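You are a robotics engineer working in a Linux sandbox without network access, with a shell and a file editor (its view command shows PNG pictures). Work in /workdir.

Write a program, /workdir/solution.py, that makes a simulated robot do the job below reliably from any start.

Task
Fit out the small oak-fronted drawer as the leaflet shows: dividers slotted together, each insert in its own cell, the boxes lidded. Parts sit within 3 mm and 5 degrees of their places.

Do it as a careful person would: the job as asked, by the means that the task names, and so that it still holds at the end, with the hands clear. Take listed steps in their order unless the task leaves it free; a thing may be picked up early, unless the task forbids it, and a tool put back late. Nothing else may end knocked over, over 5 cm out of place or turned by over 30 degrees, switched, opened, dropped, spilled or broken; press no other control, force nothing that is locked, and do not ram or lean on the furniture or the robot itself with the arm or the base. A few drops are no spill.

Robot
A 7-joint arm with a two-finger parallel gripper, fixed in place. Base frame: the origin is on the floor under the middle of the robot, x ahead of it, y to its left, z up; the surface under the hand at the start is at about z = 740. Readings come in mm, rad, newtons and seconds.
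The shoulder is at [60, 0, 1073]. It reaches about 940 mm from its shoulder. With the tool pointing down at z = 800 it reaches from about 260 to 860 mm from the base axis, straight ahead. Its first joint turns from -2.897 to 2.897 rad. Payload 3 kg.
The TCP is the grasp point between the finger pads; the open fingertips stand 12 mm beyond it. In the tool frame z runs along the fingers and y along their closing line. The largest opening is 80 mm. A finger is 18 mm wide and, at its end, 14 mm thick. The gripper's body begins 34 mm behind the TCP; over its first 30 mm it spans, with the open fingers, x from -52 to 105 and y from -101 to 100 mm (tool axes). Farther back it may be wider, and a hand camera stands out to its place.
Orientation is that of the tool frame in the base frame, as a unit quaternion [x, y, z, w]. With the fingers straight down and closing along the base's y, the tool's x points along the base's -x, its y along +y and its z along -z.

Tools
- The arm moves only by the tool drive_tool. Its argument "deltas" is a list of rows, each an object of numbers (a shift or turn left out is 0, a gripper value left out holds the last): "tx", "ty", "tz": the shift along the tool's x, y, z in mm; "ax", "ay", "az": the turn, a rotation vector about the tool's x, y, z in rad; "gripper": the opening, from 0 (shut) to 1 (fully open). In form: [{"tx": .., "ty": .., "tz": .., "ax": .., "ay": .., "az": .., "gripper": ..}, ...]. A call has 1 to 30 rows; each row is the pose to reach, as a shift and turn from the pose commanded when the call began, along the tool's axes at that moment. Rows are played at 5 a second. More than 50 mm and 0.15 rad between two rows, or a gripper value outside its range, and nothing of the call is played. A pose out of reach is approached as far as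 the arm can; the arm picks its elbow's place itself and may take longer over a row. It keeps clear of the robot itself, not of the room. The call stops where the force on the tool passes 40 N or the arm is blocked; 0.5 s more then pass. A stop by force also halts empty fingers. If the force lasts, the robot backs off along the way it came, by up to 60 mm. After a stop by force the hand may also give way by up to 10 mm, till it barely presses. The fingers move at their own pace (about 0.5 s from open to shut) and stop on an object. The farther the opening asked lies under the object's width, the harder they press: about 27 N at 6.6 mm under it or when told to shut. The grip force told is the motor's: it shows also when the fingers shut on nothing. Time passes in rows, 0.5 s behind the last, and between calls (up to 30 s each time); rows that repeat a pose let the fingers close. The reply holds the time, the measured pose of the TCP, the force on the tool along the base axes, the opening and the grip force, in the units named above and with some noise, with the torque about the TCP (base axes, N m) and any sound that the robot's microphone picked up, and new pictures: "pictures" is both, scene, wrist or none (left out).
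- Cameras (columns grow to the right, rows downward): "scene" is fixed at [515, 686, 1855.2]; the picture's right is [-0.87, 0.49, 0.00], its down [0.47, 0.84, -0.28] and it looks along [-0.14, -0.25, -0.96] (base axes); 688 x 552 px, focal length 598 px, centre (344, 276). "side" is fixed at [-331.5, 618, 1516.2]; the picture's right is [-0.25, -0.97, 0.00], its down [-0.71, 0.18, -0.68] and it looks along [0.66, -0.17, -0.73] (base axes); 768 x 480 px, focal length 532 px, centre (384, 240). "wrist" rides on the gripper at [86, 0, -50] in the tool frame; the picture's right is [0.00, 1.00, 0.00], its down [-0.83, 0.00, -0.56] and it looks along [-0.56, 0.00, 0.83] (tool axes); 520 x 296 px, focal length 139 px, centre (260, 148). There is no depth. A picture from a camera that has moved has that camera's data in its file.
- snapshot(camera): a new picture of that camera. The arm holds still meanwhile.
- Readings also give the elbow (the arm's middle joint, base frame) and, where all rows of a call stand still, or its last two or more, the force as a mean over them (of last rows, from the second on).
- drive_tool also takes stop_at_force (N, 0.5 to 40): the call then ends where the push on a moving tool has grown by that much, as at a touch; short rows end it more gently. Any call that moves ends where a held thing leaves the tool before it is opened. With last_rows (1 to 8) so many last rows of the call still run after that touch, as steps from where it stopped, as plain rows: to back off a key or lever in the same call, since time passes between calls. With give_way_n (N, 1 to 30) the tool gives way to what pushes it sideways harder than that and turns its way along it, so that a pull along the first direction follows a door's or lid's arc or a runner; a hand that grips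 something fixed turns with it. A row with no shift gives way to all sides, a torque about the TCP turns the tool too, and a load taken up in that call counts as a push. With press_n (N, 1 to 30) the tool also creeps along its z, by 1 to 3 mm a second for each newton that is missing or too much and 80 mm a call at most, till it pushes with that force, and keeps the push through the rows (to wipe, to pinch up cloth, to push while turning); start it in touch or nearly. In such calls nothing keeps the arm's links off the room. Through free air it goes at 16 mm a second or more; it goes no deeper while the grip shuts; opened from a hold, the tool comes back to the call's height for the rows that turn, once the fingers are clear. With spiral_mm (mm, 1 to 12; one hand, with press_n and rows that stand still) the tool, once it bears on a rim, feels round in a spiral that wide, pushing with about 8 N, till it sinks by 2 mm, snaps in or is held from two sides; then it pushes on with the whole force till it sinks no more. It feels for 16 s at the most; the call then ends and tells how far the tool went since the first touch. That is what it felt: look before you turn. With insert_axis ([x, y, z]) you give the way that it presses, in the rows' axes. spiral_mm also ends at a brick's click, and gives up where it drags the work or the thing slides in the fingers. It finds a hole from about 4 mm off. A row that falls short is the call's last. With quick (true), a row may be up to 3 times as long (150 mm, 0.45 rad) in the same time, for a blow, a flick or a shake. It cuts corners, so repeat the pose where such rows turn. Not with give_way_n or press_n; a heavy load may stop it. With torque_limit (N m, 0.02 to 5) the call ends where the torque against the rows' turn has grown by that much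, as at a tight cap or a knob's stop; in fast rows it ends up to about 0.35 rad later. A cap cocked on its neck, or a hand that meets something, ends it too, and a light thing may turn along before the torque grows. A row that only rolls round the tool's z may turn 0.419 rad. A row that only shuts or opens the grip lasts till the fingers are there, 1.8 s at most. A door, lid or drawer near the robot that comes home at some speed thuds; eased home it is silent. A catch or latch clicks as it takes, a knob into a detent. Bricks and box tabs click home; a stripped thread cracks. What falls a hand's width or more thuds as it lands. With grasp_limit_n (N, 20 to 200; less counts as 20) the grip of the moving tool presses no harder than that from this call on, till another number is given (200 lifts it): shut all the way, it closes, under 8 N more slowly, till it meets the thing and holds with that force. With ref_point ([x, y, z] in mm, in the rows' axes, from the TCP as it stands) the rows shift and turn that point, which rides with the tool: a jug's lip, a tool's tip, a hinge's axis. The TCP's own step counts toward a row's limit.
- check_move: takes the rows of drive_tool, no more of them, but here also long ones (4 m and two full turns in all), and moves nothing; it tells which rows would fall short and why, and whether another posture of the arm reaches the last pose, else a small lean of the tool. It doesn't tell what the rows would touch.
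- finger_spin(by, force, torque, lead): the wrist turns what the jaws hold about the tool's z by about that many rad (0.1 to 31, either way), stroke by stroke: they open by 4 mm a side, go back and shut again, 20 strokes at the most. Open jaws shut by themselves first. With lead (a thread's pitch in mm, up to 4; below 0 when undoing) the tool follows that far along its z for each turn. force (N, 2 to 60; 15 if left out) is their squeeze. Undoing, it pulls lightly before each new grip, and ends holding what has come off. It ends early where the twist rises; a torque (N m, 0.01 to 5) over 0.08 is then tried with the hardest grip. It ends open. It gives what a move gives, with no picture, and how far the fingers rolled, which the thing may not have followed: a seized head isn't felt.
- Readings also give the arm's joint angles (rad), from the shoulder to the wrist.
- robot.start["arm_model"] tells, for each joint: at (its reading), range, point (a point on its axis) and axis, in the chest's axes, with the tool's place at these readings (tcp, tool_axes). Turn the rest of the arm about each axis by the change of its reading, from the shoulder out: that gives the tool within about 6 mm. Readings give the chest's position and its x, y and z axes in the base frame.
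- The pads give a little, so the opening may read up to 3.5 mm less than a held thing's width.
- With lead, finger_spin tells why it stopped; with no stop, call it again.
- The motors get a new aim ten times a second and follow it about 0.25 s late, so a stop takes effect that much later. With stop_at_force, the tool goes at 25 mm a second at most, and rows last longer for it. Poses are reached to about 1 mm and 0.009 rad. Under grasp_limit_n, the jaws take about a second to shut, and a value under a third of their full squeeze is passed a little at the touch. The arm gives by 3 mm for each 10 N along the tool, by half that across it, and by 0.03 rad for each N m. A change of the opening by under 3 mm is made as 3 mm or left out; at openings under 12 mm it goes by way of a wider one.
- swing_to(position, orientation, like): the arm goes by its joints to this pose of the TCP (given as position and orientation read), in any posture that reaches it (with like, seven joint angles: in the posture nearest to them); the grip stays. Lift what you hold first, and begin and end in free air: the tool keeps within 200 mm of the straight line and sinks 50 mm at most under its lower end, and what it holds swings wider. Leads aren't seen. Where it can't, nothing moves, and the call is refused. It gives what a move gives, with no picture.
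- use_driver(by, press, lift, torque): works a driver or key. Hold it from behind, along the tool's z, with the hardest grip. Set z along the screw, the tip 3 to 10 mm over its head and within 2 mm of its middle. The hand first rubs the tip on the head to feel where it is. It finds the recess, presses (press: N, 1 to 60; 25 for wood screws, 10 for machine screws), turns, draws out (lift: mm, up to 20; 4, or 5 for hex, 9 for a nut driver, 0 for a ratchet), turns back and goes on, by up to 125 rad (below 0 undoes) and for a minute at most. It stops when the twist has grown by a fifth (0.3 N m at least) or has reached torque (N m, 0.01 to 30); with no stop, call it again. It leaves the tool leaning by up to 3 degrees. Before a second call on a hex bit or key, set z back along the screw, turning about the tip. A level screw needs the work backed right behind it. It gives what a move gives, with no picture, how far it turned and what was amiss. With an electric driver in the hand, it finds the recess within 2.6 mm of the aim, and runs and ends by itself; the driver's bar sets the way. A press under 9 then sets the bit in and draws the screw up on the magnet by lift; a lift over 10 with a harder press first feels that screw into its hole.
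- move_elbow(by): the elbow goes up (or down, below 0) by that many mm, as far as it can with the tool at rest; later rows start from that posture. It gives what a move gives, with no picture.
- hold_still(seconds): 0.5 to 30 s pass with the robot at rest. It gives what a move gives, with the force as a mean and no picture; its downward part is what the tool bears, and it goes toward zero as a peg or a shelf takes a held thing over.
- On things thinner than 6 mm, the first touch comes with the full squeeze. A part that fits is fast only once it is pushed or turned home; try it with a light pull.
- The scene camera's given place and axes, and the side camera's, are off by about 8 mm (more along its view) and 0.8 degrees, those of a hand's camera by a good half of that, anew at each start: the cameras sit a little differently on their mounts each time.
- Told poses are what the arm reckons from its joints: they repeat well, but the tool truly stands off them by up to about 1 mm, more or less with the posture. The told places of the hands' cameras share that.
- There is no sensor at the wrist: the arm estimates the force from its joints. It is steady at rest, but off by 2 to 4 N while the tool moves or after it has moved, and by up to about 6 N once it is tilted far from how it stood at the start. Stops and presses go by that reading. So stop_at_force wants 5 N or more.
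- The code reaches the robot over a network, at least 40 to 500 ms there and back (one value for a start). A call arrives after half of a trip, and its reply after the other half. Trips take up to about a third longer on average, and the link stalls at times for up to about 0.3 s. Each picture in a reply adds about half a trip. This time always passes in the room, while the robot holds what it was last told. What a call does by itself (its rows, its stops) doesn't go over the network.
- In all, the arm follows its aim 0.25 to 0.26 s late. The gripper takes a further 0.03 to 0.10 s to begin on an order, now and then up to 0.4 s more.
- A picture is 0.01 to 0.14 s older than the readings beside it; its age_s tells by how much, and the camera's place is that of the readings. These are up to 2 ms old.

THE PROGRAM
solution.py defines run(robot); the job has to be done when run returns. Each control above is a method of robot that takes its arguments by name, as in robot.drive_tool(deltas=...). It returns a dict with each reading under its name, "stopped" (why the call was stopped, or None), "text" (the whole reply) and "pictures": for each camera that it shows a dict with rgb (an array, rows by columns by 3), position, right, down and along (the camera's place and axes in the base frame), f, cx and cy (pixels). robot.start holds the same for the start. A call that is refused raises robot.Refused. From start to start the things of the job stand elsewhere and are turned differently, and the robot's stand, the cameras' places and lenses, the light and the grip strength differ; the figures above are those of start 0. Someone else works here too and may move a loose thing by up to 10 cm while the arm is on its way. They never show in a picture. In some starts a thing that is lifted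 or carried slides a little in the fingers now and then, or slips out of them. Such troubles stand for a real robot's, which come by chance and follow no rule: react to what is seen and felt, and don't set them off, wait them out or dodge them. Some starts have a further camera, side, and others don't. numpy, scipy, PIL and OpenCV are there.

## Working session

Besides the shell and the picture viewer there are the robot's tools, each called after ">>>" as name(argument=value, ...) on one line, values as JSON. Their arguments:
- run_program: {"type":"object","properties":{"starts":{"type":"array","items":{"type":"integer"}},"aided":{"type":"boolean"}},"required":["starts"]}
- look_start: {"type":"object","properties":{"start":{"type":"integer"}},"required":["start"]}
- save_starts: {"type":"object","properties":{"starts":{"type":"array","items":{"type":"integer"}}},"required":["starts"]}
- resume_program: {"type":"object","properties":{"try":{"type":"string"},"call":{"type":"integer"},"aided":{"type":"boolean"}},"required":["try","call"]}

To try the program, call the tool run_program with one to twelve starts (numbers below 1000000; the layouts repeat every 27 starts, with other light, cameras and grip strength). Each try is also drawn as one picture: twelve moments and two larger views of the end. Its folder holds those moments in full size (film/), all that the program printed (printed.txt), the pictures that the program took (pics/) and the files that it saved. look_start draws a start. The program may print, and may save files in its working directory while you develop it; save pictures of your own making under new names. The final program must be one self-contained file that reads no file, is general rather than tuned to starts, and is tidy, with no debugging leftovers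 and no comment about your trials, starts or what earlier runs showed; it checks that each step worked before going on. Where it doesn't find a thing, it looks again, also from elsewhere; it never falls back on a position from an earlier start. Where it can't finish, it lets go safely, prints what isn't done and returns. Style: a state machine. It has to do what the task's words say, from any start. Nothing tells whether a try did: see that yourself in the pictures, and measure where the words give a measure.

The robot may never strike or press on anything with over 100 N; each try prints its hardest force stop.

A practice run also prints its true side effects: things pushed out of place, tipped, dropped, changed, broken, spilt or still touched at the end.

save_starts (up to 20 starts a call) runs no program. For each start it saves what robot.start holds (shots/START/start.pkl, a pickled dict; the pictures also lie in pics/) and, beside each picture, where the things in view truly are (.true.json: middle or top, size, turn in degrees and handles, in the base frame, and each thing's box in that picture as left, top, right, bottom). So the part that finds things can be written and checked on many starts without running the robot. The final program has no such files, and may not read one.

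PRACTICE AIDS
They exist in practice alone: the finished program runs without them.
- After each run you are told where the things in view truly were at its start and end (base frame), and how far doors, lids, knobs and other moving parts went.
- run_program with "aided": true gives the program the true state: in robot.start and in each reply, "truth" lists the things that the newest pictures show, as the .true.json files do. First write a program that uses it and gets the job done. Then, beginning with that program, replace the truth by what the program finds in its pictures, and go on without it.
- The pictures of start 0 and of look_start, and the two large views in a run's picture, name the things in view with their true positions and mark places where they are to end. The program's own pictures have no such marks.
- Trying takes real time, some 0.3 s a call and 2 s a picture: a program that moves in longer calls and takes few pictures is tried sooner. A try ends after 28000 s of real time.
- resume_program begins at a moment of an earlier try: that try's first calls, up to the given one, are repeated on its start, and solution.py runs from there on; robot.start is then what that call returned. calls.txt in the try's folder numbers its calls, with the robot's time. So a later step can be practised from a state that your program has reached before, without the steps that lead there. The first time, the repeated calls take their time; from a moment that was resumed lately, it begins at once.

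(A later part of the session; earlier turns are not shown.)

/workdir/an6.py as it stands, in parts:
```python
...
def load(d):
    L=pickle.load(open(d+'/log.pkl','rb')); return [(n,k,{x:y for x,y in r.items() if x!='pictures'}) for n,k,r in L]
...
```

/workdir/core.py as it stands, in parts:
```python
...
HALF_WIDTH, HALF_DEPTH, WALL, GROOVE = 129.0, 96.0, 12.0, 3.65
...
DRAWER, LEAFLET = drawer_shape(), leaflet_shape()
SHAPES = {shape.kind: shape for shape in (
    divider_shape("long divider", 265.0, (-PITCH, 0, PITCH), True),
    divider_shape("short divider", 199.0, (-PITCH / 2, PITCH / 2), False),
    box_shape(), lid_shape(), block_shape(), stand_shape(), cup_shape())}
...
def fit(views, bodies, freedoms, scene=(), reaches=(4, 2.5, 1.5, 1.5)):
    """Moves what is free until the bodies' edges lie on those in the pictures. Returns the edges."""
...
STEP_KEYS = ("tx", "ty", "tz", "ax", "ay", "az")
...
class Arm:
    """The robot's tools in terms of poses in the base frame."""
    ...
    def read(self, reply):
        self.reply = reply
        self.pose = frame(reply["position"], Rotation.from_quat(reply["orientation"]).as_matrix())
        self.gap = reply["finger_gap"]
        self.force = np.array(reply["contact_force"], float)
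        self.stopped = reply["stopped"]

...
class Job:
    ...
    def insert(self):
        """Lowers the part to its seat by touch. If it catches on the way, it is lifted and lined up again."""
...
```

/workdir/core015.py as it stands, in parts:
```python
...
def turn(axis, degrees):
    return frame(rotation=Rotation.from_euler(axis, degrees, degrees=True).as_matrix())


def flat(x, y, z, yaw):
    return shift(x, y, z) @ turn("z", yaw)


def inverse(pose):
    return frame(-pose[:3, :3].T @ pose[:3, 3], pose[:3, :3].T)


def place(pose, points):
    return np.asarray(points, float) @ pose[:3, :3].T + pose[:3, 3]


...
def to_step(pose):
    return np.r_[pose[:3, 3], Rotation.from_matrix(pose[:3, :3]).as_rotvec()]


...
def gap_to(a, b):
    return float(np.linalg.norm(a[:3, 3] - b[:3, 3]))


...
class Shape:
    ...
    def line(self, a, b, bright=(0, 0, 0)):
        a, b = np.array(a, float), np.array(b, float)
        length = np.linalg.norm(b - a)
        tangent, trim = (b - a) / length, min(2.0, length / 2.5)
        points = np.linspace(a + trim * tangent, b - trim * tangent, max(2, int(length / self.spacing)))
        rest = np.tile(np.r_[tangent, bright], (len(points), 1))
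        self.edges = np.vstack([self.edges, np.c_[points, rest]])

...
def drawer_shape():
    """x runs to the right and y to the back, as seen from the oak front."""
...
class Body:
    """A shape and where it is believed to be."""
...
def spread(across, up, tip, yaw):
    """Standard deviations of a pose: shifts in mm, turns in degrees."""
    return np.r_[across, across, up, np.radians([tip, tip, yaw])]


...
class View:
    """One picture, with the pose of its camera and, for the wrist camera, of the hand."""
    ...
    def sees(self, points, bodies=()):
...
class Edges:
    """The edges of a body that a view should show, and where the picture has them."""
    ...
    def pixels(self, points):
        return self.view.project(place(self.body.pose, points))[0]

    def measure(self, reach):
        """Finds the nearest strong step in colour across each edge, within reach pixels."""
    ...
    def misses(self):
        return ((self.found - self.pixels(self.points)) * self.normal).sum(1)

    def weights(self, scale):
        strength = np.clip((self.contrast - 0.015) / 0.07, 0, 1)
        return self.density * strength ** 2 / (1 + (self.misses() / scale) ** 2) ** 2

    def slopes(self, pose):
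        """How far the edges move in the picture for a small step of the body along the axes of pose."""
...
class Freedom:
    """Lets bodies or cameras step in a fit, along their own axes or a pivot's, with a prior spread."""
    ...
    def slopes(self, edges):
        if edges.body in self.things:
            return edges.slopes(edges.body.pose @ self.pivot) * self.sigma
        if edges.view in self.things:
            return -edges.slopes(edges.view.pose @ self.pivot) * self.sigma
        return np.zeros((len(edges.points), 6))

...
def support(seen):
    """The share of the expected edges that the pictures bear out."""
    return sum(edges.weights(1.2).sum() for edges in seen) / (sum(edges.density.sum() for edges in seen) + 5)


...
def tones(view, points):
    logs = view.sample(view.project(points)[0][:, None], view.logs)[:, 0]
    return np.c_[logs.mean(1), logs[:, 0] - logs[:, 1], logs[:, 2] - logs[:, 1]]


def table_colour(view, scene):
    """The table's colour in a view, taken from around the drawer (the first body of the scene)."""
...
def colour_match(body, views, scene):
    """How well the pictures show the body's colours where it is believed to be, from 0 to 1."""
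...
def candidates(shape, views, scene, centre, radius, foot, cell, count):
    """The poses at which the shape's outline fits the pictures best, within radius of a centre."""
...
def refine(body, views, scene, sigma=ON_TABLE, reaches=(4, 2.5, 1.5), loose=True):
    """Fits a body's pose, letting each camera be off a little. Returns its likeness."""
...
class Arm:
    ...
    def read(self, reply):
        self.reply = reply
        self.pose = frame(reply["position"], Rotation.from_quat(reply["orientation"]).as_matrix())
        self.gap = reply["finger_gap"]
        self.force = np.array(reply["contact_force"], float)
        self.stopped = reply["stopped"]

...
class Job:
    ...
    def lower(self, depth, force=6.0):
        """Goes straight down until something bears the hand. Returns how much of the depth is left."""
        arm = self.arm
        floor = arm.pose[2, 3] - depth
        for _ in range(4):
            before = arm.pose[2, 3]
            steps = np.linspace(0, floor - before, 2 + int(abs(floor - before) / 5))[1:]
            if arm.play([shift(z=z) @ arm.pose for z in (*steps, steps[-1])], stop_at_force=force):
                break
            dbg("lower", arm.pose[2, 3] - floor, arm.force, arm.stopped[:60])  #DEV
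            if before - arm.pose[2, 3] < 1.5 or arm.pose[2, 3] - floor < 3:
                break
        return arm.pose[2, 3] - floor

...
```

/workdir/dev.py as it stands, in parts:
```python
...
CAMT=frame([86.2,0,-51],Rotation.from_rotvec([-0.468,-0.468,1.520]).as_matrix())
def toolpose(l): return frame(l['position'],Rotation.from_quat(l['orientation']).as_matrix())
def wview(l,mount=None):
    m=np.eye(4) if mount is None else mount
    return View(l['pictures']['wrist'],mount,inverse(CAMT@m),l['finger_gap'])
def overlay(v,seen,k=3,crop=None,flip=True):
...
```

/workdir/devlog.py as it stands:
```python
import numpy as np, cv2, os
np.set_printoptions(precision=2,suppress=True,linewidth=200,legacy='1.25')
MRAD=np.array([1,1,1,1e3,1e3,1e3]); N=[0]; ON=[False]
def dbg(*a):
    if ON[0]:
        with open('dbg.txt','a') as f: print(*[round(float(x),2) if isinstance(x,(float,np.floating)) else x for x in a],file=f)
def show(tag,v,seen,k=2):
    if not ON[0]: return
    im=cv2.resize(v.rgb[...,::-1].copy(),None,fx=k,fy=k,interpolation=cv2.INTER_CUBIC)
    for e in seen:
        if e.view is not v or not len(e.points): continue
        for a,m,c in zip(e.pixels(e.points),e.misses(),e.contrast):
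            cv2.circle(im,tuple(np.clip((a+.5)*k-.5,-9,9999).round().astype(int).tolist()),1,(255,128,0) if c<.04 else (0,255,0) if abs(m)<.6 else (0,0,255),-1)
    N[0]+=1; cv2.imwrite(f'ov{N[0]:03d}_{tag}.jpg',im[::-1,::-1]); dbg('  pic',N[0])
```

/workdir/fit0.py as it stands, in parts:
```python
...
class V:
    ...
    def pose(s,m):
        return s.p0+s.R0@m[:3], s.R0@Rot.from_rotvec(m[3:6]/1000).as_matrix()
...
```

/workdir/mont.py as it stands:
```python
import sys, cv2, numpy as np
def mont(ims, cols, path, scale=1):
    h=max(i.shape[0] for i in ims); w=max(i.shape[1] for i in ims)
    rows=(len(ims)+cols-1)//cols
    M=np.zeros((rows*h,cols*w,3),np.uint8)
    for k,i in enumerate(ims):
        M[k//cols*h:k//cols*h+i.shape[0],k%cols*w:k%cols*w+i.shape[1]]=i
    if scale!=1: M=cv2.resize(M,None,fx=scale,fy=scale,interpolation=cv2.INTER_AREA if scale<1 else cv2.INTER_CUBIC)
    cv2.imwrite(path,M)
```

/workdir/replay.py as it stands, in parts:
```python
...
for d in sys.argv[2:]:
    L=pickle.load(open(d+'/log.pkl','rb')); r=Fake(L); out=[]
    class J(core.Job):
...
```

View /workdir/v/a.png

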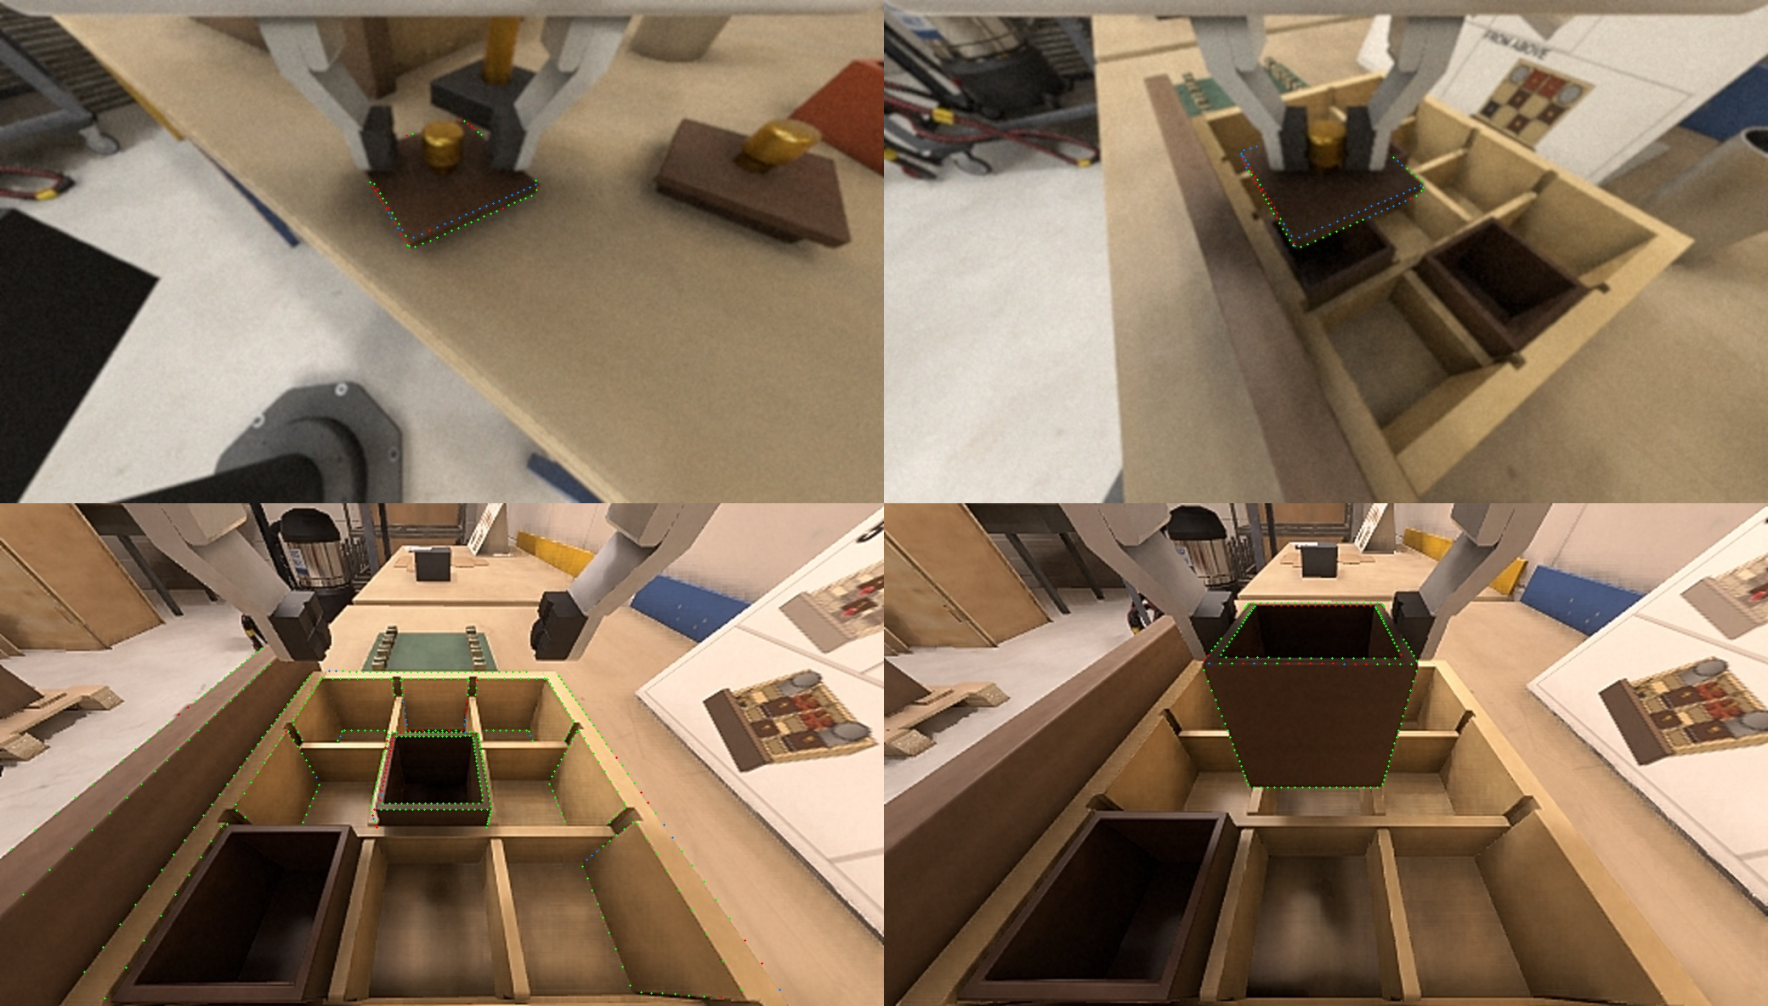

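```bash
cd /workdir && cat > an8.py <<'E'
from dev import *
import glob, core, copy
# drawer with groove outlines, and group labels per edge point
sh=drawer_shape()
for axes,reach,grooves in (([0,1,2],HALF_DEPTH,(-66,0,66)),([1,0,2],HALF_WIDTH,(-33,33))):
    at=lambda *p:[p[k] for k in axes]
    for s in (-1,1):
        for g in grooves:
            sh.line(at(g-GROOVE,s*(reach+4),66),at(g+GROOVE,s*(reach+4),66),at(0,s,0))
            for k in (-1,1): sh.line(at(g+k*GROOVE,s*reach,66),at(g+k*GROOVE,s*(reach+4),66),at(k,0,0))
def label(p,t):
    x,y,z=p; ax=np.abs(t).argmax()
    if z>90 and ax==0: return ('panel y',(0,1,0)) if y>-110 else ('panel front',(0,1,0))
    if abs(x)>150: return None
    if ax==2:
        if abs(abs(y)-96)<.1: g=min((-66,0,66),key=lambda g:abs(g-x)); return 'gvert y',(np.sign(x-g),0,0)
        return 'gvert x',(0,np.sign(y-33*np.sign(y)),0)
    if z<10: return ('floor y',(0,np.sign(y),0)) if ax==0 else ('floor x',(np.sign(x),0,0))
    if ax==0 and abs(y)>90: return f'top y{y:.0f}',(0,np.sign(y),0)
    if ax==1 and abs(x)>120: return f'top x{abs(x):.0f}',(np.sign(x),0,0)
    if ax==1: g=min((-66,0,66),key=lambda g:abs(g-x)); return 'gside y',(np.sign(x-g),0,0)
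    return 'gside x',(0,np.sign(y-33*np.sign(y)),0)
LAB={tuple(e[:3].round(3)):label(e[:3],e[3:6]) for e in sh.edges}
names=sorted({v[0] for v in LAB.values() if v}); extra=['f','k1','cx','cy','aspect','panel z','floor z','pitch x','pitch y']
for d in sorted(glob.glob('runs/015*/sights.pkl')):
  H=np.zeros((len(names)+len(extra),)*2); G=np.zeros(len(H)); res=[]
  for S in pickle.load(open(d,'rb'))[:22]:
    v=View(S['pic'],S['mount'],S['hic'],S['gap']); v.pose=S['pose']
    sc=[Body(sh if k=='drawer' else LEAFLET if k=='leaflet' else SHAPES[k],p) for k,p,_,_ in S['scene']]; D=sc[0]
    e=fit([v],[D],[Freedom([v],spread(3,3,1,1))],sc,(2.5,2,2))[0]
    w=e.weights(1.0); m=e.misses(); A=e.slopes(D.pose); B=np.zeros((len(w),len(H))); px=e.pixels(e.points)-v.centre
    for i,p in enumerate(e.points):
        l=LAB[tuple(p.round(3))]
        if l:
            B[i,names.index(l[0])]=A[i,:3]@l[1]
            if 'panel' in l[0]: B[i,len(names)+5]=A[i,2]
            if 'floor' in l[0]: B[i,len(names)+6]=A[i,2]
            if l[0] in('gvert y','gside y'): B[i,len(names)+7]=A[i,0]*round(p[0]/66)
            if l[0] in('gvert x','gside x'): B[i,len(names)+8]=A[i,1]*np.sign(p[1])
    n=len(names); r=(px*e.normal).sum(1); B[:,n]=r/100; B[:,n+1]=r*(px**2).sum(1)/v.focal**2/100; B[:,n+2]=e.normal[:,0]; B[:,n+3]=e.normal[:,1]; B[:,n+4]=px[:,0]*e.normal[:,0]/100
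    P=np.linalg.solve(A.T@(A*w[:,None])+1e-6*np.eye(6),A.T@(np.c_[B,m]*w[:,None])); R=np.c_[B,m]-A@P
    H+=R[:,:-1].T@(R[:,:-1]*w[:,None]); G+=R[:,:-1].T@(R[:,-1]*w); res.append(np.sqrt((w*m*m).sum()/w.sum()))
  if 'hd' not in dir(): hd=1; print(' '*9,*[f'{n[-9:]:>9}' for n in names+extra]); HT=0; GT=0
  x=np.linalg.solve(H+np.eye(len(H))*1,G); print(d[9:17].split('/')[0].ljust(9),*[f'{a:9.2f}' for a in x],round(np.mean(res),2)); HT=HT+H; GT=GT+G
print('all      ',*[f'{a:9.2f}' for a in np.linalg.solve(HT+np.eye(len(H))*1,GT)])
k=list(range(len(names)))+[len(names)+i for i in (5,6,7,8)]
print('geom only',dict(zip([(names+extra)[i] for i in k],np.linalg.solve(HT[np.ix_(k,k)]+np.eye(len(k))*3,GT[k]).round(2))))
E
python3 an8.py | sed 's/   */  /g'
```

```text
  floor x  floor y  gside x  gside y  gvert x  gvert y nel front  panel y  top x129  top x133  top x141 top y-100 top y-108  top y-96  top y100  top y108  top y96  f  k1  cx  cy  aspect  panel z  floor z  pitch x  pitch y
start11  -0.02  0.21  -0.02  -0.00  0.03  0.03  0.06  0.00  0.21  0.06  -0.25  -0.07  -0.15  -0.08  -0.17  -0.30  0.05  -0.14  -0.06  -0.03  -0.24  -0.11  0.36  0.61  -0.06  0.03 0.29
start12  0.20  0.21  0.00  0.02  0.09  0.03  -0.39  -0.47  0.06  -0.06  -0.35  -0.24  -0.30  -0.37  -0.06  -0.32  0.09  -0.11  -0.08  -0.07  -0.02  0.04  -0.14  0.25  -0.05  -0.05 0.28
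start14  0.10  0.24  -0.01  -0.01  0.05  0.03  -0.00  -0.12  -0.08  -0.19  -0.47  -0.46  -0.39  -0.21  -0.16  -0.39  -0.02  0.13  -0.04  -0.07  0.35  0.05  0.05  -0.03  -0.09  -0.09 0.28
start17  0.20  0.21  -0.10  -0.01  0.06  0.01  -0.72  -0.64  0.06  -0.03  -0.17  -0.23  -0.21  -0.22  -0.15  -0.34  0.05  -0.11  -0.06  -0.03  0.19  0.09  -0.30  0.29  -0.05  -0.08 0.26
start2  0.03  0.29  0.03  -0.03  0.01  0.01  -0.69  -0.89  0.14  0.07  -0.38  -0.13  -0.19  -0.03  -0.14  -0.09  0.04  -0.10  -0.02  -0.02  -0.10  -0.15  -0.28  0.46  -0.12  0.16 0.31
start4  0.19  0.25  0.00  0.05  0.09  0.04  -0.31  -0.50  0.16  0.02  -0.39  -0.40  -0.25  -0.39  -0.01  -0.24  0.10  -0.09  -0.07  -0.07  -0.27  -0.03  -0.09  0.39  -0.05  -0.05 0.28
start5  0.13  0.20  0.02  0.03  0.04  0.02  0.02  -0.04  -0.02  -0.12  -0.45  -0.33  -0.41  -0.42  -0.16  -0.40  0.00  -0.01  -0.06  -0.05  -0.01  -0.02  -0.03  0.22  -0.10  -0.09 0.29
start6  0.17  0.09  0.06  0.01  0.08  0.02  -0.24  -0.54  0.09  -0.02  -0.37  -0.35  -0.33  -0.50  -0.11  -0.37  -0.07  -0.10  -0.05  -0.04  0.28  0.11  -0.09  0.23  -0.05  -0.06 0.3
start7  0.34  0.54  -0.02  -0.03  0.03  0.02  -0.63  -0.86  0.10  -0.06  -0.24  -0.41  -0.23  -0.57  -0.07  -0.29  0.02  -0.08  -0.01  -0.01  -0.04  0.04  -0.27  -0.02  0.00  -0.07 0.27
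start9  0.19  0.28  -0.02  0.01  0.05  0.03  -0.77  -0.75  0.12  -0.01  -0.26  -0.25  -0.24  -0.25  -0.13  -0.42  0.06  -0.13  -0.06  -0.01  0.15  0.05  -0.33  0.18  -0.06  -0.09 0.27
all  0.12  0.15  0.00  0.01  0.07  0.02  -0.04  -0.16  0.11  -0.01  -0.32  -0.28  -0.31  -0.27  -0.11  -0.35  0.02  -0.13  -0.06  -0.06  -0.07  0.00  0.02  0.39  -0.07  -0.06
geom only {'floor x': 0.09, 'floor y': 0.14, 'gside x': 0.0, 'gside y': 0.01, 'gvert x': 0.07, 'gvert y': 0.03, 'panel front': -0.1, 'panel y': -0.23, 'top x129': 0.13, 'top x133': 0.01, 'top x141': -0.31, 'top y-100': -0.24, 'top y-108': -0.28, 'top y-96': -0.24, 'top y100': -0.08, 'top y108': -0.32, 'top y96': 0.04, 'panel z': 0.03, 'floor z': 0.41, 'pitch x': -0.05, 'pitch y': -0.06}
```

```bash
cd /workdir && for s in 2 4 5 6 7 9 11 12 14 17; do echo -n "$s: "; awk '/^plan/{printf "| %s ", substr($2,1,2)} /^lower/{printf "%s,",$2} /^insert/{printf "(%s) ",$2}' runs/015_start$s/dbg.txt | cut -c1-260; echo; done; grep -v "^route\|^approach\|^STATE\|pic" runs/015_start2/dbg.txt | cut -c1-130 | sed -n '4,22p'; grep "^mount" runs/015*/dbg.txt | cut -c10-75
```

```text
2: | lo 28.1,7.2,7.2,(7.2) 39.0,12.9,12.8,(12.8) 32.0,27.8,22.0,15.4,(15.4) 15.6,14.9,(14.9) 

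4: | lo (0.3) | lo (-0.9) | sh | sh (-0.8) | sh (-2.0) | sh 54.7,54.0,(52.0) 53.7,52.8,(50.8) 58.0,56.8,(54.8) 56.8,56.0,(54.0) 43.9,40.6,38.5,38.4,(36.4) 54.9,53.6,(51.6) 

5: | lo (0.4) | lo 1.0,(-1.0) | sh 53.5,52.6,(50.6) 55.5,53.5,52.5,(50.5) 50.6,17.2,2.6,(0.6) | sh 2.0,(0.0) | sh 1.5,(-0.5) | bo 2.1,(0.1) | bo 1.7,(-0.3) | bo 1.5,(-0.5) 

6: | lo (-0.2) | lo (-0.8) | sh 56.5,(-1.3) | sh 55.3,55.0,(53.0) 52.5,49.2,46.1,44.0,(42.0) 1.9,(-0.1) | sh 51.6,47.8,44.5,40.3,(38.3) 

7: | lo (0.2) | lo 2.4,(0.4) | sh 55.7,48.3,37.4,37.3,(35.3) 

9: | lo (-0.4) | lo (-1.0) | sh 53.2,44.0,39.8,28.7,(26.7) 

11: | lo (0.6) | lo | lo (-0.7) | sh 49.5,46.3,42.6,40.2,(40.2) 

12: | lo (0.0) | lo 2.1,(0.1) | sh 55.2,55.0,(53.0) (-1.1) | sh (-1.7) | sh 53.1,46.8,39.1,28.5,(26.5) 51.4,46.5,41.0,36.9,(34.9) 33.9,26.8,27.0,(25.0) 49.2,49.2,(47.2) 50.4,50.2,(48.2) 50.1,50.1,(48.1) 

14: | lo (-0.1) | lo 1.6,(-0.4) | sh 2.2,(0.2) | sh (-1.3) | sh 1.3,(-0.7) | bo (-0.4) | bo 1.8,(-0.2) | bo 1.8,(-0.2) | li | li | li 14.1,(12.1) 15.0,(13.0) 

17: | lo 8.3,(-0.4) | lo (-1.5) | sh 57.0,(-0.2) | sh (-1.5) 

plan long divider at (0, -33) [198.37 509.96 746.  ] (18, 180, 16.5, 8.669439365473135) tilt 0.0
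grasp 0.75 [ 0.04  0.47  1.55  0.88 -3.24  0.81]
grasp 0.68 [-0.13  0.2  -0.16  1.15 -3.14  0.18]
gap 5.4 [ 1.3 -1.3  0.7] 31.1
in hand 0.82 [ 0.23 -0.05 -0.58  0.18 -0.34  8.36] 0.84 [ 1.09  0.01 -1.48  1.13  5.62  9.09]
sight 0.77 [ 0.27 -0.39  0.35 -1.7  -2.07 -2.01]
align [ -0.7    1.03  27.83 -10.8   -3.76 -10.98]
in hand 0.81 [ 0.23  0.01 -0.27 -0.16  0.44  0.65] 0.82 [ 0.92  0.06 -0.93  0.71  6.34  1.23]
sight 0.75 [ 0.52 -0.3  -0.1  -2.31 -2.22  0.35]
align [ 0.09 -0.52  0.36  2.61  5.42  2.08]
settle 4 0.3
lower 28.1 [ 1.6 -0.6 -1.3] stopped in row 6: the force on the tool changed by as much a
lower 7.2 [ 0.6 -0.8  0.6] stopped in row 6: the force on the tool changed by as much a
lower 7.2 [ 0.1 -0.2  0.7] stopped in row 2: the force on the tool changed by as much a
insert 7.2 [ 0.1 -0.2  0.7] 5.4
in hand 0.65 [-0.25 -0.01 -0.04  1.09  0.19  1.46] 0.77 [  -5.58   -0.15   -0.77    1.78 -165.69    1.8 ]
sight 0.76 [ 0.3  -0.5   0.07 -2.32 -1.21  0.4 ]
align [  6.34  -0.14  -0.09   1.24 162.77   3.74]
in hand 0.74 [ 0.39 -0.1   0.71  0.8  -0.38  2.04] 0.77 [ -0.34  -0.23   1.54   0.39 -12.93   3.18]
start11/dbg.txt:mount [-2.3  -2.96 -9.88 -1.5   1.72 -3.32] 0.72 [
start12/dbg.txt:mount [  1.38  -1.62   4.05  -4.7    5.87 -10.59] 
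start14/dbg.txt:mount [ 0.29 -1.81  2.01  0.92 -0.23 -2.7 ] 0.64 [
start17/dbg.txt:mount [-2.08  2.33 -0.99  6.41  3.42  4.38] 0.74 [
start2/dbg.txt:mount [ 4.28 -0.88 -1.42  1.27 -4.24 11.19] 0.78 [ 
start4/dbg.txt:mount [ 0.58 -3.97  0.25  0.43  0.73 -0.34] 0.74 [ 
start5/dbg.txt:mount [-4.19 -3.2   8.33  7.77 -4.43 -5.41] 0.78 [ 
start6/dbg.txt:mount [-2.69  6.88  0.77  7.29 -1.51  8.4 ] 0.72 [ 
start7/dbg.txt:mount [-3.19  0.6   4.23  0.38 10.48 -6.63] 0.65 [ 
start9/dbg.txt:mount [ 0.97  0.81 -4.2   2.98  4.34 -2.76] 0.7 [ 2
```

```bash
cd /workdir && cat > an9.py <<'E'
from dev import *
import sys,re
for s in (2,7,9,6,5):
    d=f'runs/015_start{s}'; L=pickle.load(open(d+'/log.pkl','rb')); n=0
    for i,(nm,k,r) in enumerate(L):
        if k.get('stop_at_force')==6 and r['finger_gap']<7:
            a,b=toolpose(L[i-1][2] if 'position' in L[i-1][2] else L[i-2][2]),toolpose(r); p=L[i-1][2]
            R=b[:3,:3].T; n+=1
            if n>9: break
            print(s,i,'S' if r['stopped'] else '-','z %.1f'%(b[2,3]-740),'did',(to_step(inverse(a)@b)*MRAD).round(1),'dF',(R@np.subtract(r['contact_force'],p['contact_force'])).round(1),'dT',R@np.subtract(r['ft_torque'],p['ft_torque']))
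print(L[i][2]['text'] if 0 else [l[2]['text'] for l in L if l[2]['stopped']][2])
E
python3 an9.py | sed 's/   */ /g;s/\[ /[/g'
```

```text
2 26 S z 89.6 did [0.8 0. 18.4 -0.1 -10.8 -0. ] dF [1.3 -0.1 -0.1] dT [-0.12 -0.16 0.05]
2 27 S z 68.7 did [-0.1 -0.4 20.9 -1.8 0.8 2.6] dF [-0.6 0.9 -1.9] dT [0.43 0.01 -0.1 ]
2 28 S z 68.7 did [0. 0. 0. 2.6 1.1 -0. ] dF [-0.8 -0.1 -0.1] dT [-0.03 0.15 0. ]
2 42 S z 101.2 did [-2.2 0.4 7.2 0.6 6.4 -1.8] dF [1.2 -0.1 -0.5] dT [-0.23 -0.1 0.08]
2 43 S z 75.1 did [-4.6 -0.6 25.7 0. 0. 0. ] dF [0.8 0.4 0.9] dT [0.36 0.07 -0.18]
2 44 S z 75.0 did [0.1 -0.2 0.1 0. 0. 0. ] dF [-1.4 -0.3 0. ] dT [-0.08 -0.07 -0.04]
2 56 S z 91.7 did [2.1 -0.5 14.3 -1.6 7.2 -2.4] dF [0.3 -2.4 0.8] dT [-0.25 0.21 0.14]
2 57 S z 87.5 did [0.5 -0.3 4.2 0.8 1.8 -0.1] dF [0.2 -0. 0.1] dT [0.05 -0.08 0.33]
2 58 S z 81.7 did [1.6 0.1 5.6 4. -6. -0.4] dF [0.6 -0.4 -0.7] dT [-0.07 -0.17 -0.34]
7 33 - z 63.3 did [0.6 0.6 46.3 0. 0. 0. ] dF [-0.1 -0.9 -1.2] dT [-0.08 0.12 -0.04]
7 54 S z 48.7 did [-0.4 0.4 62.6 2.2 -5.2 -1.8] dF [0.8 1.8 -2. ] dT [0.22 -0.05 -0.13]
7 76 S z 99.7 did [0.1 0.2 9.3 1.8 0.8 -0. ] dF [-2.1 0.2 0.3] dT [-0.03 0.28 -0.07]
7 77 S z 92.3 did [-0.5 -0.1 7.4 -1.8 -0.8 0. ] dF [-0.6 -0.7 -1. ] dT [0.01 0.12 -0.03]
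7 78 S z 81.4 did [-0.4 0.6 10.9 1.8 0.8 -0. ] dF [0.2 -0.7 -2.2] dT [-0.06 -0.17 0.17]
7 79 S z 81.3 did [-0. 0. 0.1 0. 0. 0. ] dF [0.3 0.4 2.1] dT [-0.01 0.11 -0. ]
9 32 - z 63.8 did [0.5 0.2 46.9 0. 0. 0. ] dF [1.8 1.6 -1.4] dT [0.18 -0.23 -0.17]
9 49 - z 45.8 did [-0.4 -0.2 64. 0. 0. 0. ] dF [0.2 -2.4 -5.1] dT [-0.39 0.28 -0.17]
9 66 S z 95.7 did [0.5 -0.5 11.8 -3.7 -1.5 2.6] dF [-1.8 -1.9 -0.7] dT [-0.32 0.19 0.16]
9 67 S z 86.5 did [-0.5 -0.6 9.2 -4.5 0.3 0. ] dF [0.6 0.4 1.5] dT [-0.06 -0.16 -0.11]
9 68 S z 82.3 did [-0.1 0.4 4.2 4.8 4.1 -2.6] dF [-0.5 1.5 -1.4] dT [0.24 0.2 0.04]
9 69 S z 71.2 did [0.6 0.2 11.1 1.5 -3.7 0. ] dF [1.7 -2.3 -1.4] dT [-0.22 -0.09 -0.05]
6 27 - z 63.7 did [-0.2 -0.3 46.7 0. 0. 0. ] dF [0.2 -2.2 2.3] dT [-0.14 -0.08 -0.16]
6 41 - z 46.5 did [-0.2 0.1 63.8 0. 0. 0. ] dF [-0.6 1.1 -4.8] dT [0.02 -0.19 0.01]
6 58 S z 100.1 did [-0. -0.3 8.5 5.5 2.3 0. ] dF [-1.4 -0. -0.8] dT [-0.11 0.13 0.04]
6 59 - z 44.3 did [-0.1 0.7 55.8 -1.1 -2.6 0. ] dF [1. -2.3 -1.2] dT [0.06 -0.11 -0.05]
6 74 S z 99.4 did [0.2 -0.3 9.7 0. 0. 0. ] dF [1.2 -0.2 0.1] dT [0.11 -0.11 0.02]
6 75 S z 99.1 did [-0.3 -0.1 0.3 -1.1 -2.6 0. ] dF [0.2 -0.6 -0.2] dT [-0.04 -0. -0.08]
6 82 S z 96.7 did [-0.1 0.1 12.5 -10.5 4.3 -0. ] dF [2.3 1.4 -1.3] dT [0.11 -0.16 0.02]
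6 83 S z 93.4 did [-0.6 -0.1 3.3 4.5 -0.3 0. ] dF [-1.4 0.3 0.2] dT [0.05 0.11 -0.02]
6 84 S z 90.3 did [0.7 -0.8 3.1 -0.8 1.8 -1.9] dF [-0.7 -3.1 0.1] dT [-0.31 0.2 0.09]
5 20 - z 64.1 did [-0.5 0.2 46.1 0. 0. 0. ] dF [1. 0.1 -0.2] dT [-0.07 -0.2 -0.05]
5 44 S z 45.9 did [-0.8 0.1 64. 0. 0. 0. ] dF [-2.2 2.2 -1.4] dT [0.18 0.29 -0.03]
5 62 S z 96.4 did [-0.1 -0.3 11.5 1.4 7.1 -0. ] dF [-1. -2.7 0.5] dT [-0.31 0.08 0.07]
5 63 S z 95.5 did [0.2 0.5 0.9 0. 0. 0. ] dF [-0.1 2.3 1. ] dT [0.21 0.14 -0.01]
5 67 S z 96.5 did [0.2 0. 9.5 0. 0. 0. ] dF [-1.4 0.1 1. ] dT [0.1 0.06 -0.07]
5 68 S z 94.5 did [0.2 -0.7 2. -3.4 2.9 0.1] dF [0.2 0.3 0.7] dT [-0.12 -0.15 0.1 ]
5 69 S z 93.5 did [0.3 0.8 1. 0. 0. 0. ] dF [0. 0.9 -0.8] dT [0.18 0.13 0.06]
5 75 S z 91.9 did [2.2 -0.7 14.2 -0.1 0.1 -1.8] dF [0.8 -1.4 -0.7] dT [-0.18 -0.06 -0.1 ]
5 76 S z 58.5 did [4.8 0. 33.1 0. 0. 0. ] dF [-1. -1.2 1.5] dT [0.01 0.28 0.07]
t: 146.7
position: [346.6, 464.8, 835.5]
orientation: [0.924, 0.383, 0.004, -0.004]
contact_force: [-1.4, 2.3, -1.9]
ft_torque: [-0.23, -0.29, -0.12]
finger_gap: 5.2
grip_force: 40.0
joint angles: [0.436, 0.457, 0.553, 2.224, -0.45, 0.557, -2.597]
elbow: [225.0, 125.0, 1325.9]
joints allow a turn about the tool's z of: [5.585, -1.396]
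chest position: [-0.0, 0.1, 1073.0]
chest axes: [[1.0, 0.0, 0.0], [0.0, 1.0, 0.0], [0.0, 0.0, 1.0]]
stopped in row 2: the force on the tool changed by as much as was asked; the commanded pose now lies on the row's line, as far along as the tool got
```

```bash
cd /workdir && cat > solution.py <<'E'
import sys; sys.path.insert(0,'/workdir')
from core import *
import pickle
def run(robot):
    np.set_printoptions(precision=1,suppress=True,linewidth=200)
    a=Arm(robot); top=a.pose; log=[]
    def rel(*steps,**k):
        p=a.pose; f=a.force; t=np.array(a.reply['ft_torque'])
        a.read(robot.drive_tool(deltas=[dict(zip(STEP_KEYS,map(float,s))) for s in steps],**k)); log.append(a.reply)
        return to_step(inverse(p)@a.pose)*MRAD,(a.force-f)[2].round(1),(a.pose[:3,:3].T@(a.reply['ft_torque']-t)*10),bool(a.stopped)
    rel((0,0,0),pictures='wrist')
    for dx,dy in ((0,0),(1.5,0),(1.5,0),(1.5,0),(-2.5,2.5),(0,-2.5)):
        rel((dx,dy,0),(dx,dy,0))
        at=to_step(inverse(top)@a.pose)*MRAD
        r=rel(*[(0,0,z) for z in (3,5,7,9,10,10)],stop_at_force=12,pictures='wrist')
        r2=rel(*[(0,0,0)]*8)
        print(at[[0,1,5]],*r,'| later',r2[0][[2,4]],r2[1])
        rel((0,0,top[2,3]*-1+a.pose[2,3]),(0,0,top[2,3]*-1+a.pose[2,3]),pictures='wrist')
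    pickle.dump(log,open('log.pkl','wb'))
E
```

```text
(no output)
```

>>> resume_program(try="015_start9", call=65)

```text
start 9: the program ran to its end; ended at 230 s after 25 calls; force stops 0; side effects: dr short2 is still touched; picture: runs/016_start9/film.png
truly, at the start (base frame, mm): long divider middle [38.0, 740.0, 766.0], turned 45.0 degrees; long divider middle [127.0, 651.0, 766.0], turned 45.0 degrees; short divider middle [8.0, 770.0, 766.0], turned 45.0 degrees; short divider middle [67.0, 711.0, 766.0], turned 45.0 degrees; short divider middle [97.0, 681.0, 766.0], turned 45.0 degrees; walnut box middle [587.0, 85.0, 768.0], turned -70.0 degrees; walnut lid middle [132.0, 404.0, 754.0], turned 50.0 degrees; walnut box middle [501.0, 279.0, 768.0], turned 103.0 degrees; walnut lid middle [375.0, 266.0, 754.0], turned -38.0 degrees; walnut box middle [546.0, 182.0, 768.0], turned -51.0 degrees; walnut lid middle [697.0, 187.0, 754.0], turned 126.0 degrees; steel brush cup middle [514.0, 521.0, 783.0], turned -89.0 degrees; cherry lipstick block middle [743.0, 499.0, 774.0], turned -98.0 degrees; steel brush cup middle [414.0, 153.0, 783.0], turned 108.0 degrees; cherry lipstick block middle [717.0, 344.0, 774.0], turned -74.0 degrees; black ring stand middle [485.0, 391.0, 776.0], turned 138.0 degrees
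truly, at the end (base frame, mm): long divider middle [313.0, 526.0, 768.0], turned 135.0 degrees; long divider middle [267.0, 478.0, 768.0], turned 135.0 degrees; short divider middle [8.0, 770.0, 766.0], turned 45.0 degrees; short divider middle [67.0, 711.0, 766.0], turned 45.0 degrees; short divider middle [337.0, 456.0, 831.0], turned -135.0 degrees; walnut box middle [587.0, 85.0, 768.0], turned -70.0 degrees; walnut lid middle [132.0, 404.0, 754.0], turned 50.0 degrees; walnut box middle [501.0, 279.0, 768.0], turned 103.0 degrees; walnut lid middle [375.0, 266.0, 754.0], turned -38.0 degrees; walnut box middle [546.0, 182.0, 768.0], turned -51.0 degrees; walnut lid middle [697.0, 187.0, 754.0], turned 126.0 degrees; steel brush cup middle [514.0, 521.0, 783.0], turned -89.0 degrees; cherry lipstick block middle [743.0, 499.0, 774.0], turned -98.0 degrees; steel brush cup middle [414.0, 153.0, 783.0], turned 108.0 degrees; cherry lipstick block middle [717.0, 344.0, 774.0], turned -74.0 degrees; black ring stand middle [485.0, 391.0, 776.0], turned 138.0 degrees
[0. 0. 0.] [ 0.2  0.2  9.3 -2.6  1.1 -0. ] 3.2 [-1.8 -2.1 -1.2] False | later [0. 0.] -0.1
[ 1.1 -0.6 -0. ] [0.1 0.6 9.5 0.  0.  0. ] -0.1 [ 0.6 -2.6 -1.7] False | later [-0.1  0. ] 0.0
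[ 2. -0. -0.] [ 0.6 -0.6  8.7  2.2  5.2 -1.9] 3.4 [-0.2  2.  -2. ] False | later [0.1 0. ] -0.2
[ 3.9  0.2 -0. ] [-1.  -0.6  8.6 -0.4  6.3 -0. ] 5.6 [-1.1  2.2 -0.5] False | later [0. 0.] 0.0
[ 1.9  2.2 -0. ] [ 1.2 -1.   5.7  0.8 -1.9 -1.8] 10.1 [ 0.1 -1.4 -1.8] False | later [ 0.1 -0. ] -0.1
[ 1.5 -0.  -0. ] [ 0.2 -0.6  9.9 -1.8 -0.8 -0. ] 1.2 [-0.4 -1.3 -2.2] False | later [0. 0.] 0.0
```

```bash
cd /workdir && for s in 2 4 5 6 7 9 11 12 14 17; do awk -v s=$s '/^plan/{k=$2; n=0} /^insert/{n=9} /^in hand/{n++; if(n<=2){l=$0; gsub(/[\[\]]/," ",l); split(l,a," "); if(a[10]>a[3]+0.06) print s,k,n,$0}}' runs/015_start$s/dbg.txt; done | sed 's/  */ /g'; cat runs/01[45]*/dbg.txt | awk '/^plan/{k=$2;f=1} /^approach/{if(f){A[k]=A[k]" "$(NF>9&&$3=="divider"?4:3);f=0}} /^grasp/{G[k]=G[k]" "$2} END{for(k in A) {print k,"approach",A[k]; print k,"grasp",G[k]}}' | python3 -c "
import sys
for l in sys.stdin:
    w=l.split(); v=sorted(float(x) for x in w[2:] if x!='divider'); print(w[0],w[1],len(v),v[:5],v[len(v)//2])"
cat > an10.py <<'E'
from dev import *
L=pickle.load(open('runs/015_start17/log.pkl','rb')); S=pickle.load(open('runs/015_start17/sights.pkl','rb'))[0]
sc=[Body(DRAWER if k=='drawer' else LEAFLET if k=='leaflet' else SHAPES[k],p) for k,p,_,_ in S['scene']][:2]
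vs=[wview(l[2],S['mount']) for l in L[6:11]]
b=Body(SHAPES['short divider'],flat(8,770,746,45)); print(refine(b,vs,sc),colour_match(b,vs,sc),b.pose[:2,3])
for v in vs:
    p=place(b.pose,b.shape.spots['pine']); ok=v.sees(p,sc); e=Edges(v,b,sc).measure(1.5); print(ok.sum(),support([e]),(tones(v,p[ok])-table_colour(v,sc)).mean(0) if ok.any() else '')
rack=place(sc[0].pose,(-330,0,0)); C=candidates(b.shape,vs,sc,rack,180,746,2.5,60); print([(i,round(gap_to(c,b.pose))) for i,c in enumerate(C) if gap_to(c,b.pose)<40])
mont([overlay(vs[1],[Edges(vs[1],b,sc).measure(1.5)],3,crop=300)],1,'v/a.png')
E
python3 an10.py
```

```text
4 long 1 in hand 0.69 [-0.05 -0.11 0.29 0. 0.09 -4.65] 0.79 [-0.45 -0.18 2.6 0.06 29.95 -3.55]
5 box 1 in hand 0.37 [ 0.16 -0.35 1.55 0.72 3.74 -0.7 ] 0.65 [ 0.35 -0.21 2.92 0.21 -2.02 -5.8 ]
6 short 2 in hand 0.66 [-0.05 -0. 0.14 0.4 -0.38 0.57] 0.74 [ -0.2 -0.07 -0.28 1.45 -27.1 1.54]
17 short 1 in hand 0.62 [-0.13 -0.26 0.22 0. -0.32 5. ] 0.7 [ -0.14 -0.41 -0.37 1.2 -36.67 8.34]
stand approach 1 [0.69] 0.69
stand grasp 1 [0.77] 0.77
block approach 2 [0.74, 0.77] 0.77
block grasp 2 [0.71, 0.73] 0.73
lid approach 7 [0.68, 0.68, 0.68, 0.69, 0.69] 0.69
lid grasp 7 [0.3, 0.31, 0.32, 0.38, 0.69] 0.38
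box approach 10 [0.62, 0.64, 0.66, 0.77, 0.78] 0.78
box grasp 10 [0.55, 0.62, 0.63, 0.63, 0.67] 0.69
short approach 25 [0.75, 0.76, 0.76, 0.77, 0.77] 0.81
short grasp 28 [0.47, 0.52, 0.53, 0.56, 0.57] 0.69
long approach 23 [0.82, 0.83, 0.83, 0.84, 0.84] 0.86
long grasp 24 [0.5, 0.5, 0.53, 0.56, 0.57] 0.64
cup approach 2 [0.8, 0.82] 0.82
cup grasp 2 [0.71, 0.72] 0.72
0.4508922271338691 0.9848484848484849 [  8.02 770.84]
8 0.38186026378821564 [ 0.33 -0.1  -0.  ]
8 0.445459773542854 [ 0.15 -0.05 -0.01]
0 0.0 
0 0.0 
0 0.0 
[(8, 4), (33, 39), (34, 29), (35, 29), (36, 26), (42, 33), (43, 36)]
```

View /workdir/v/a.png

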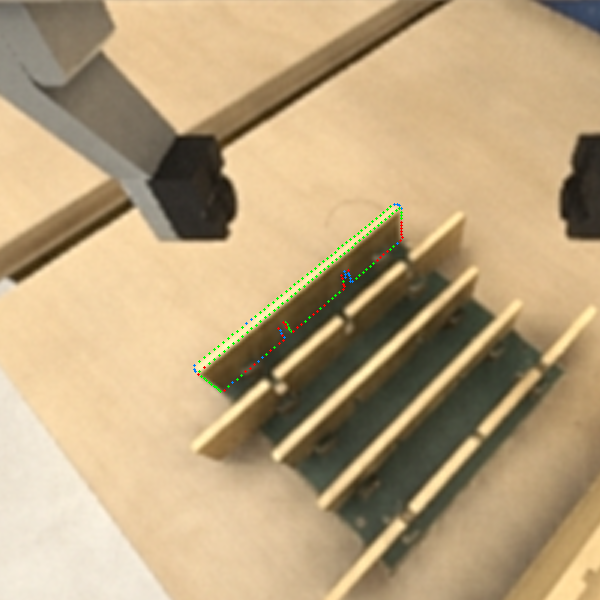

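```bash
cd /workdir && cat > an11.py <<'E'
from dev import *
import glob
bins=np.arange(-110,111,20)
for d in sorted(glob.glob('runs/015*/sights.pkl')):
  seen=set()
  for S in pickle.load(open(d,'rb')):
    if S['held'] is None or 'divider' not in S['slot'] or S['slot'] in seen: continue
    seen.add(S['slot'])
    if len(seen) not in (2,3): continue
    v=View(S['pic'],S['mount'],S['hic'],S['gap']); kind=S['slot'].split(' at')[0]
    b=Body(SHAPES[kind],v.pose@S['held']); e=Edges(v,b,[]).measure(2)
    T=inverse(S['hic'])@S['held']; P=place(T,e.points); ok=(e.points[:,2]>39.9)&(np.abs(np.abs(e.points[:,1])-3)<.01)&(e.contrast>.04)
    A=e.slopes(b.pose)[:,1]; out=e.misses()*np.sign(A)*np.sign(e.points[:,1])
    row=[]
    for a in bins:
        m=ok&(P[:,0]>=a)&(P[:,0]<a+20); l=m&(e.points[:,1]>0); r=m&(e.points[:,1]<0)
        row.append(f'{np.median(out[l])+np.median(out[r]):5.1f}' if l.any() and r.any() else '    .')
    print(d[14:16],kind[:2],*row,(to_step(T@ (turn('z',180) if T[0,0]>0 else np.eye(4)) @turn('y',180))*MRAD).round(1))
print('x    ',*[f'{a+10:5d}' for a in bins])
E
python3 an11.py
```

```text
11 lo     .     .  -0.5  -0.7     .     .  -0.1  -0.2   0.2  -0.1   0.0     . [-15.1   0.5  39.3   0.3   1.5  -2.6]
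11 sh     .     .  -0.2   0.3     .     .  -0.4  -0.7  -0.7  -0.7     .     . [-14.6   0.5  37.6   0.2  -3.6  -1.1]
12 lo   0.1  -0.4     .     .     .     .   0.1  -0.0   0.1  -0.0   1.1     . [-14.7   0.1  39.1  -0.3  -5.9 -12.8]
12 sh   0.5  -0.6  -0.6  -0.4     .     .   0.3  -0.2  -0.5  -0.9     .     . [-14.1  -0.4  38.4  -0.1   3.3  -9.1]
14 lo  -0.1  -0.2  -0.2   0.1     .     .   0.3  -0.0  -0.0  -0.0     .     . [-14.8   0.3  38.3   0.1  -2.9  -2.2]
14 sh  -0.7   0.7   0.1  -0.6     .     .   0.4   0.7  -0.7  -1.8     .     . [-13.8   0.   37.1   0.2  -1.9  -1.1]
17 lo     .     .     .     .     .     .   0.3  -0.2  -0.3  -0.2   1.1     . [-15.1  -0.3  38.6   1.8  -2.6   5.5]
17 sh     .     .     .     .     .     .   0.5  -0.6  -0.2  -1.0     .     . [-14.9  -0.5  36.8   1.3 -33.5   8.3]
4/ lo  -0.5  -0.3   0.1  -0.0     .     .   0.1  -0.3  -0.4   0.4  -1.5     . [-14.4  -0.1  42.    0.   28.2  -3.4]
4/ sh  -0.4  -0.3  -0.8   0.3     .     .   0.0   0.1  -0.6  -0.0     .     . [-13.8  -0.3  38.1   0.   -2.5  -2.5]
5/ lo     .     .     .     .     .     .   0.5   0.5   0.1   0.2     .     . [-15.3   0.1  39.2  -2.    2.2  -8.2]
5/ sh     .     .     .     .     .     .   0.7   0.7   0.7  -0.8     .     . [-13.5  -0.4  37.5   0.8  -0.7  -7.7]
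6/ lo     .     .     .     .     .     .   0.4   0.1  -0.1   0.1     .     . [-15.4  -0.1  39.1   0.1   0.1   0.7]
6/ sh     .     .     .     .     .     .  -0.1   0.2  -0.6  -1.8     .     . [-14.2  -0.2  37.8   0.1  -2.8   1. ]
7/ lo  -0.6     .     .     .     .     .  -0.3  -0.2  -0.1   0.3     .     . [-15.2  -0.3  40.   -0.    1.1 -14.4]
7/ sh  -0.9     .     .     .     .     .  -0.4  -0.6  -0.7  -0.6     .     . [-14.2  -0.5  38.4  -0.1  -4.  -11.6]
9/ lo     .     .   0.2   0.0     .     .  -0.1  -0.2  -0.1  -0.1   0.1     . [-14.7   0.1  38.8   0.1  -1.3  -3.1]
9/ sh     .     .   0.1  -0.3   0.0     .  -0.3   0.1  -0.6  -1.7     .     . [-13.7   0.1  37.1   0.1   0.3  -2.7]
x      -100   -80   -60   -40   -20     0    20    40    60    80   100   120
```

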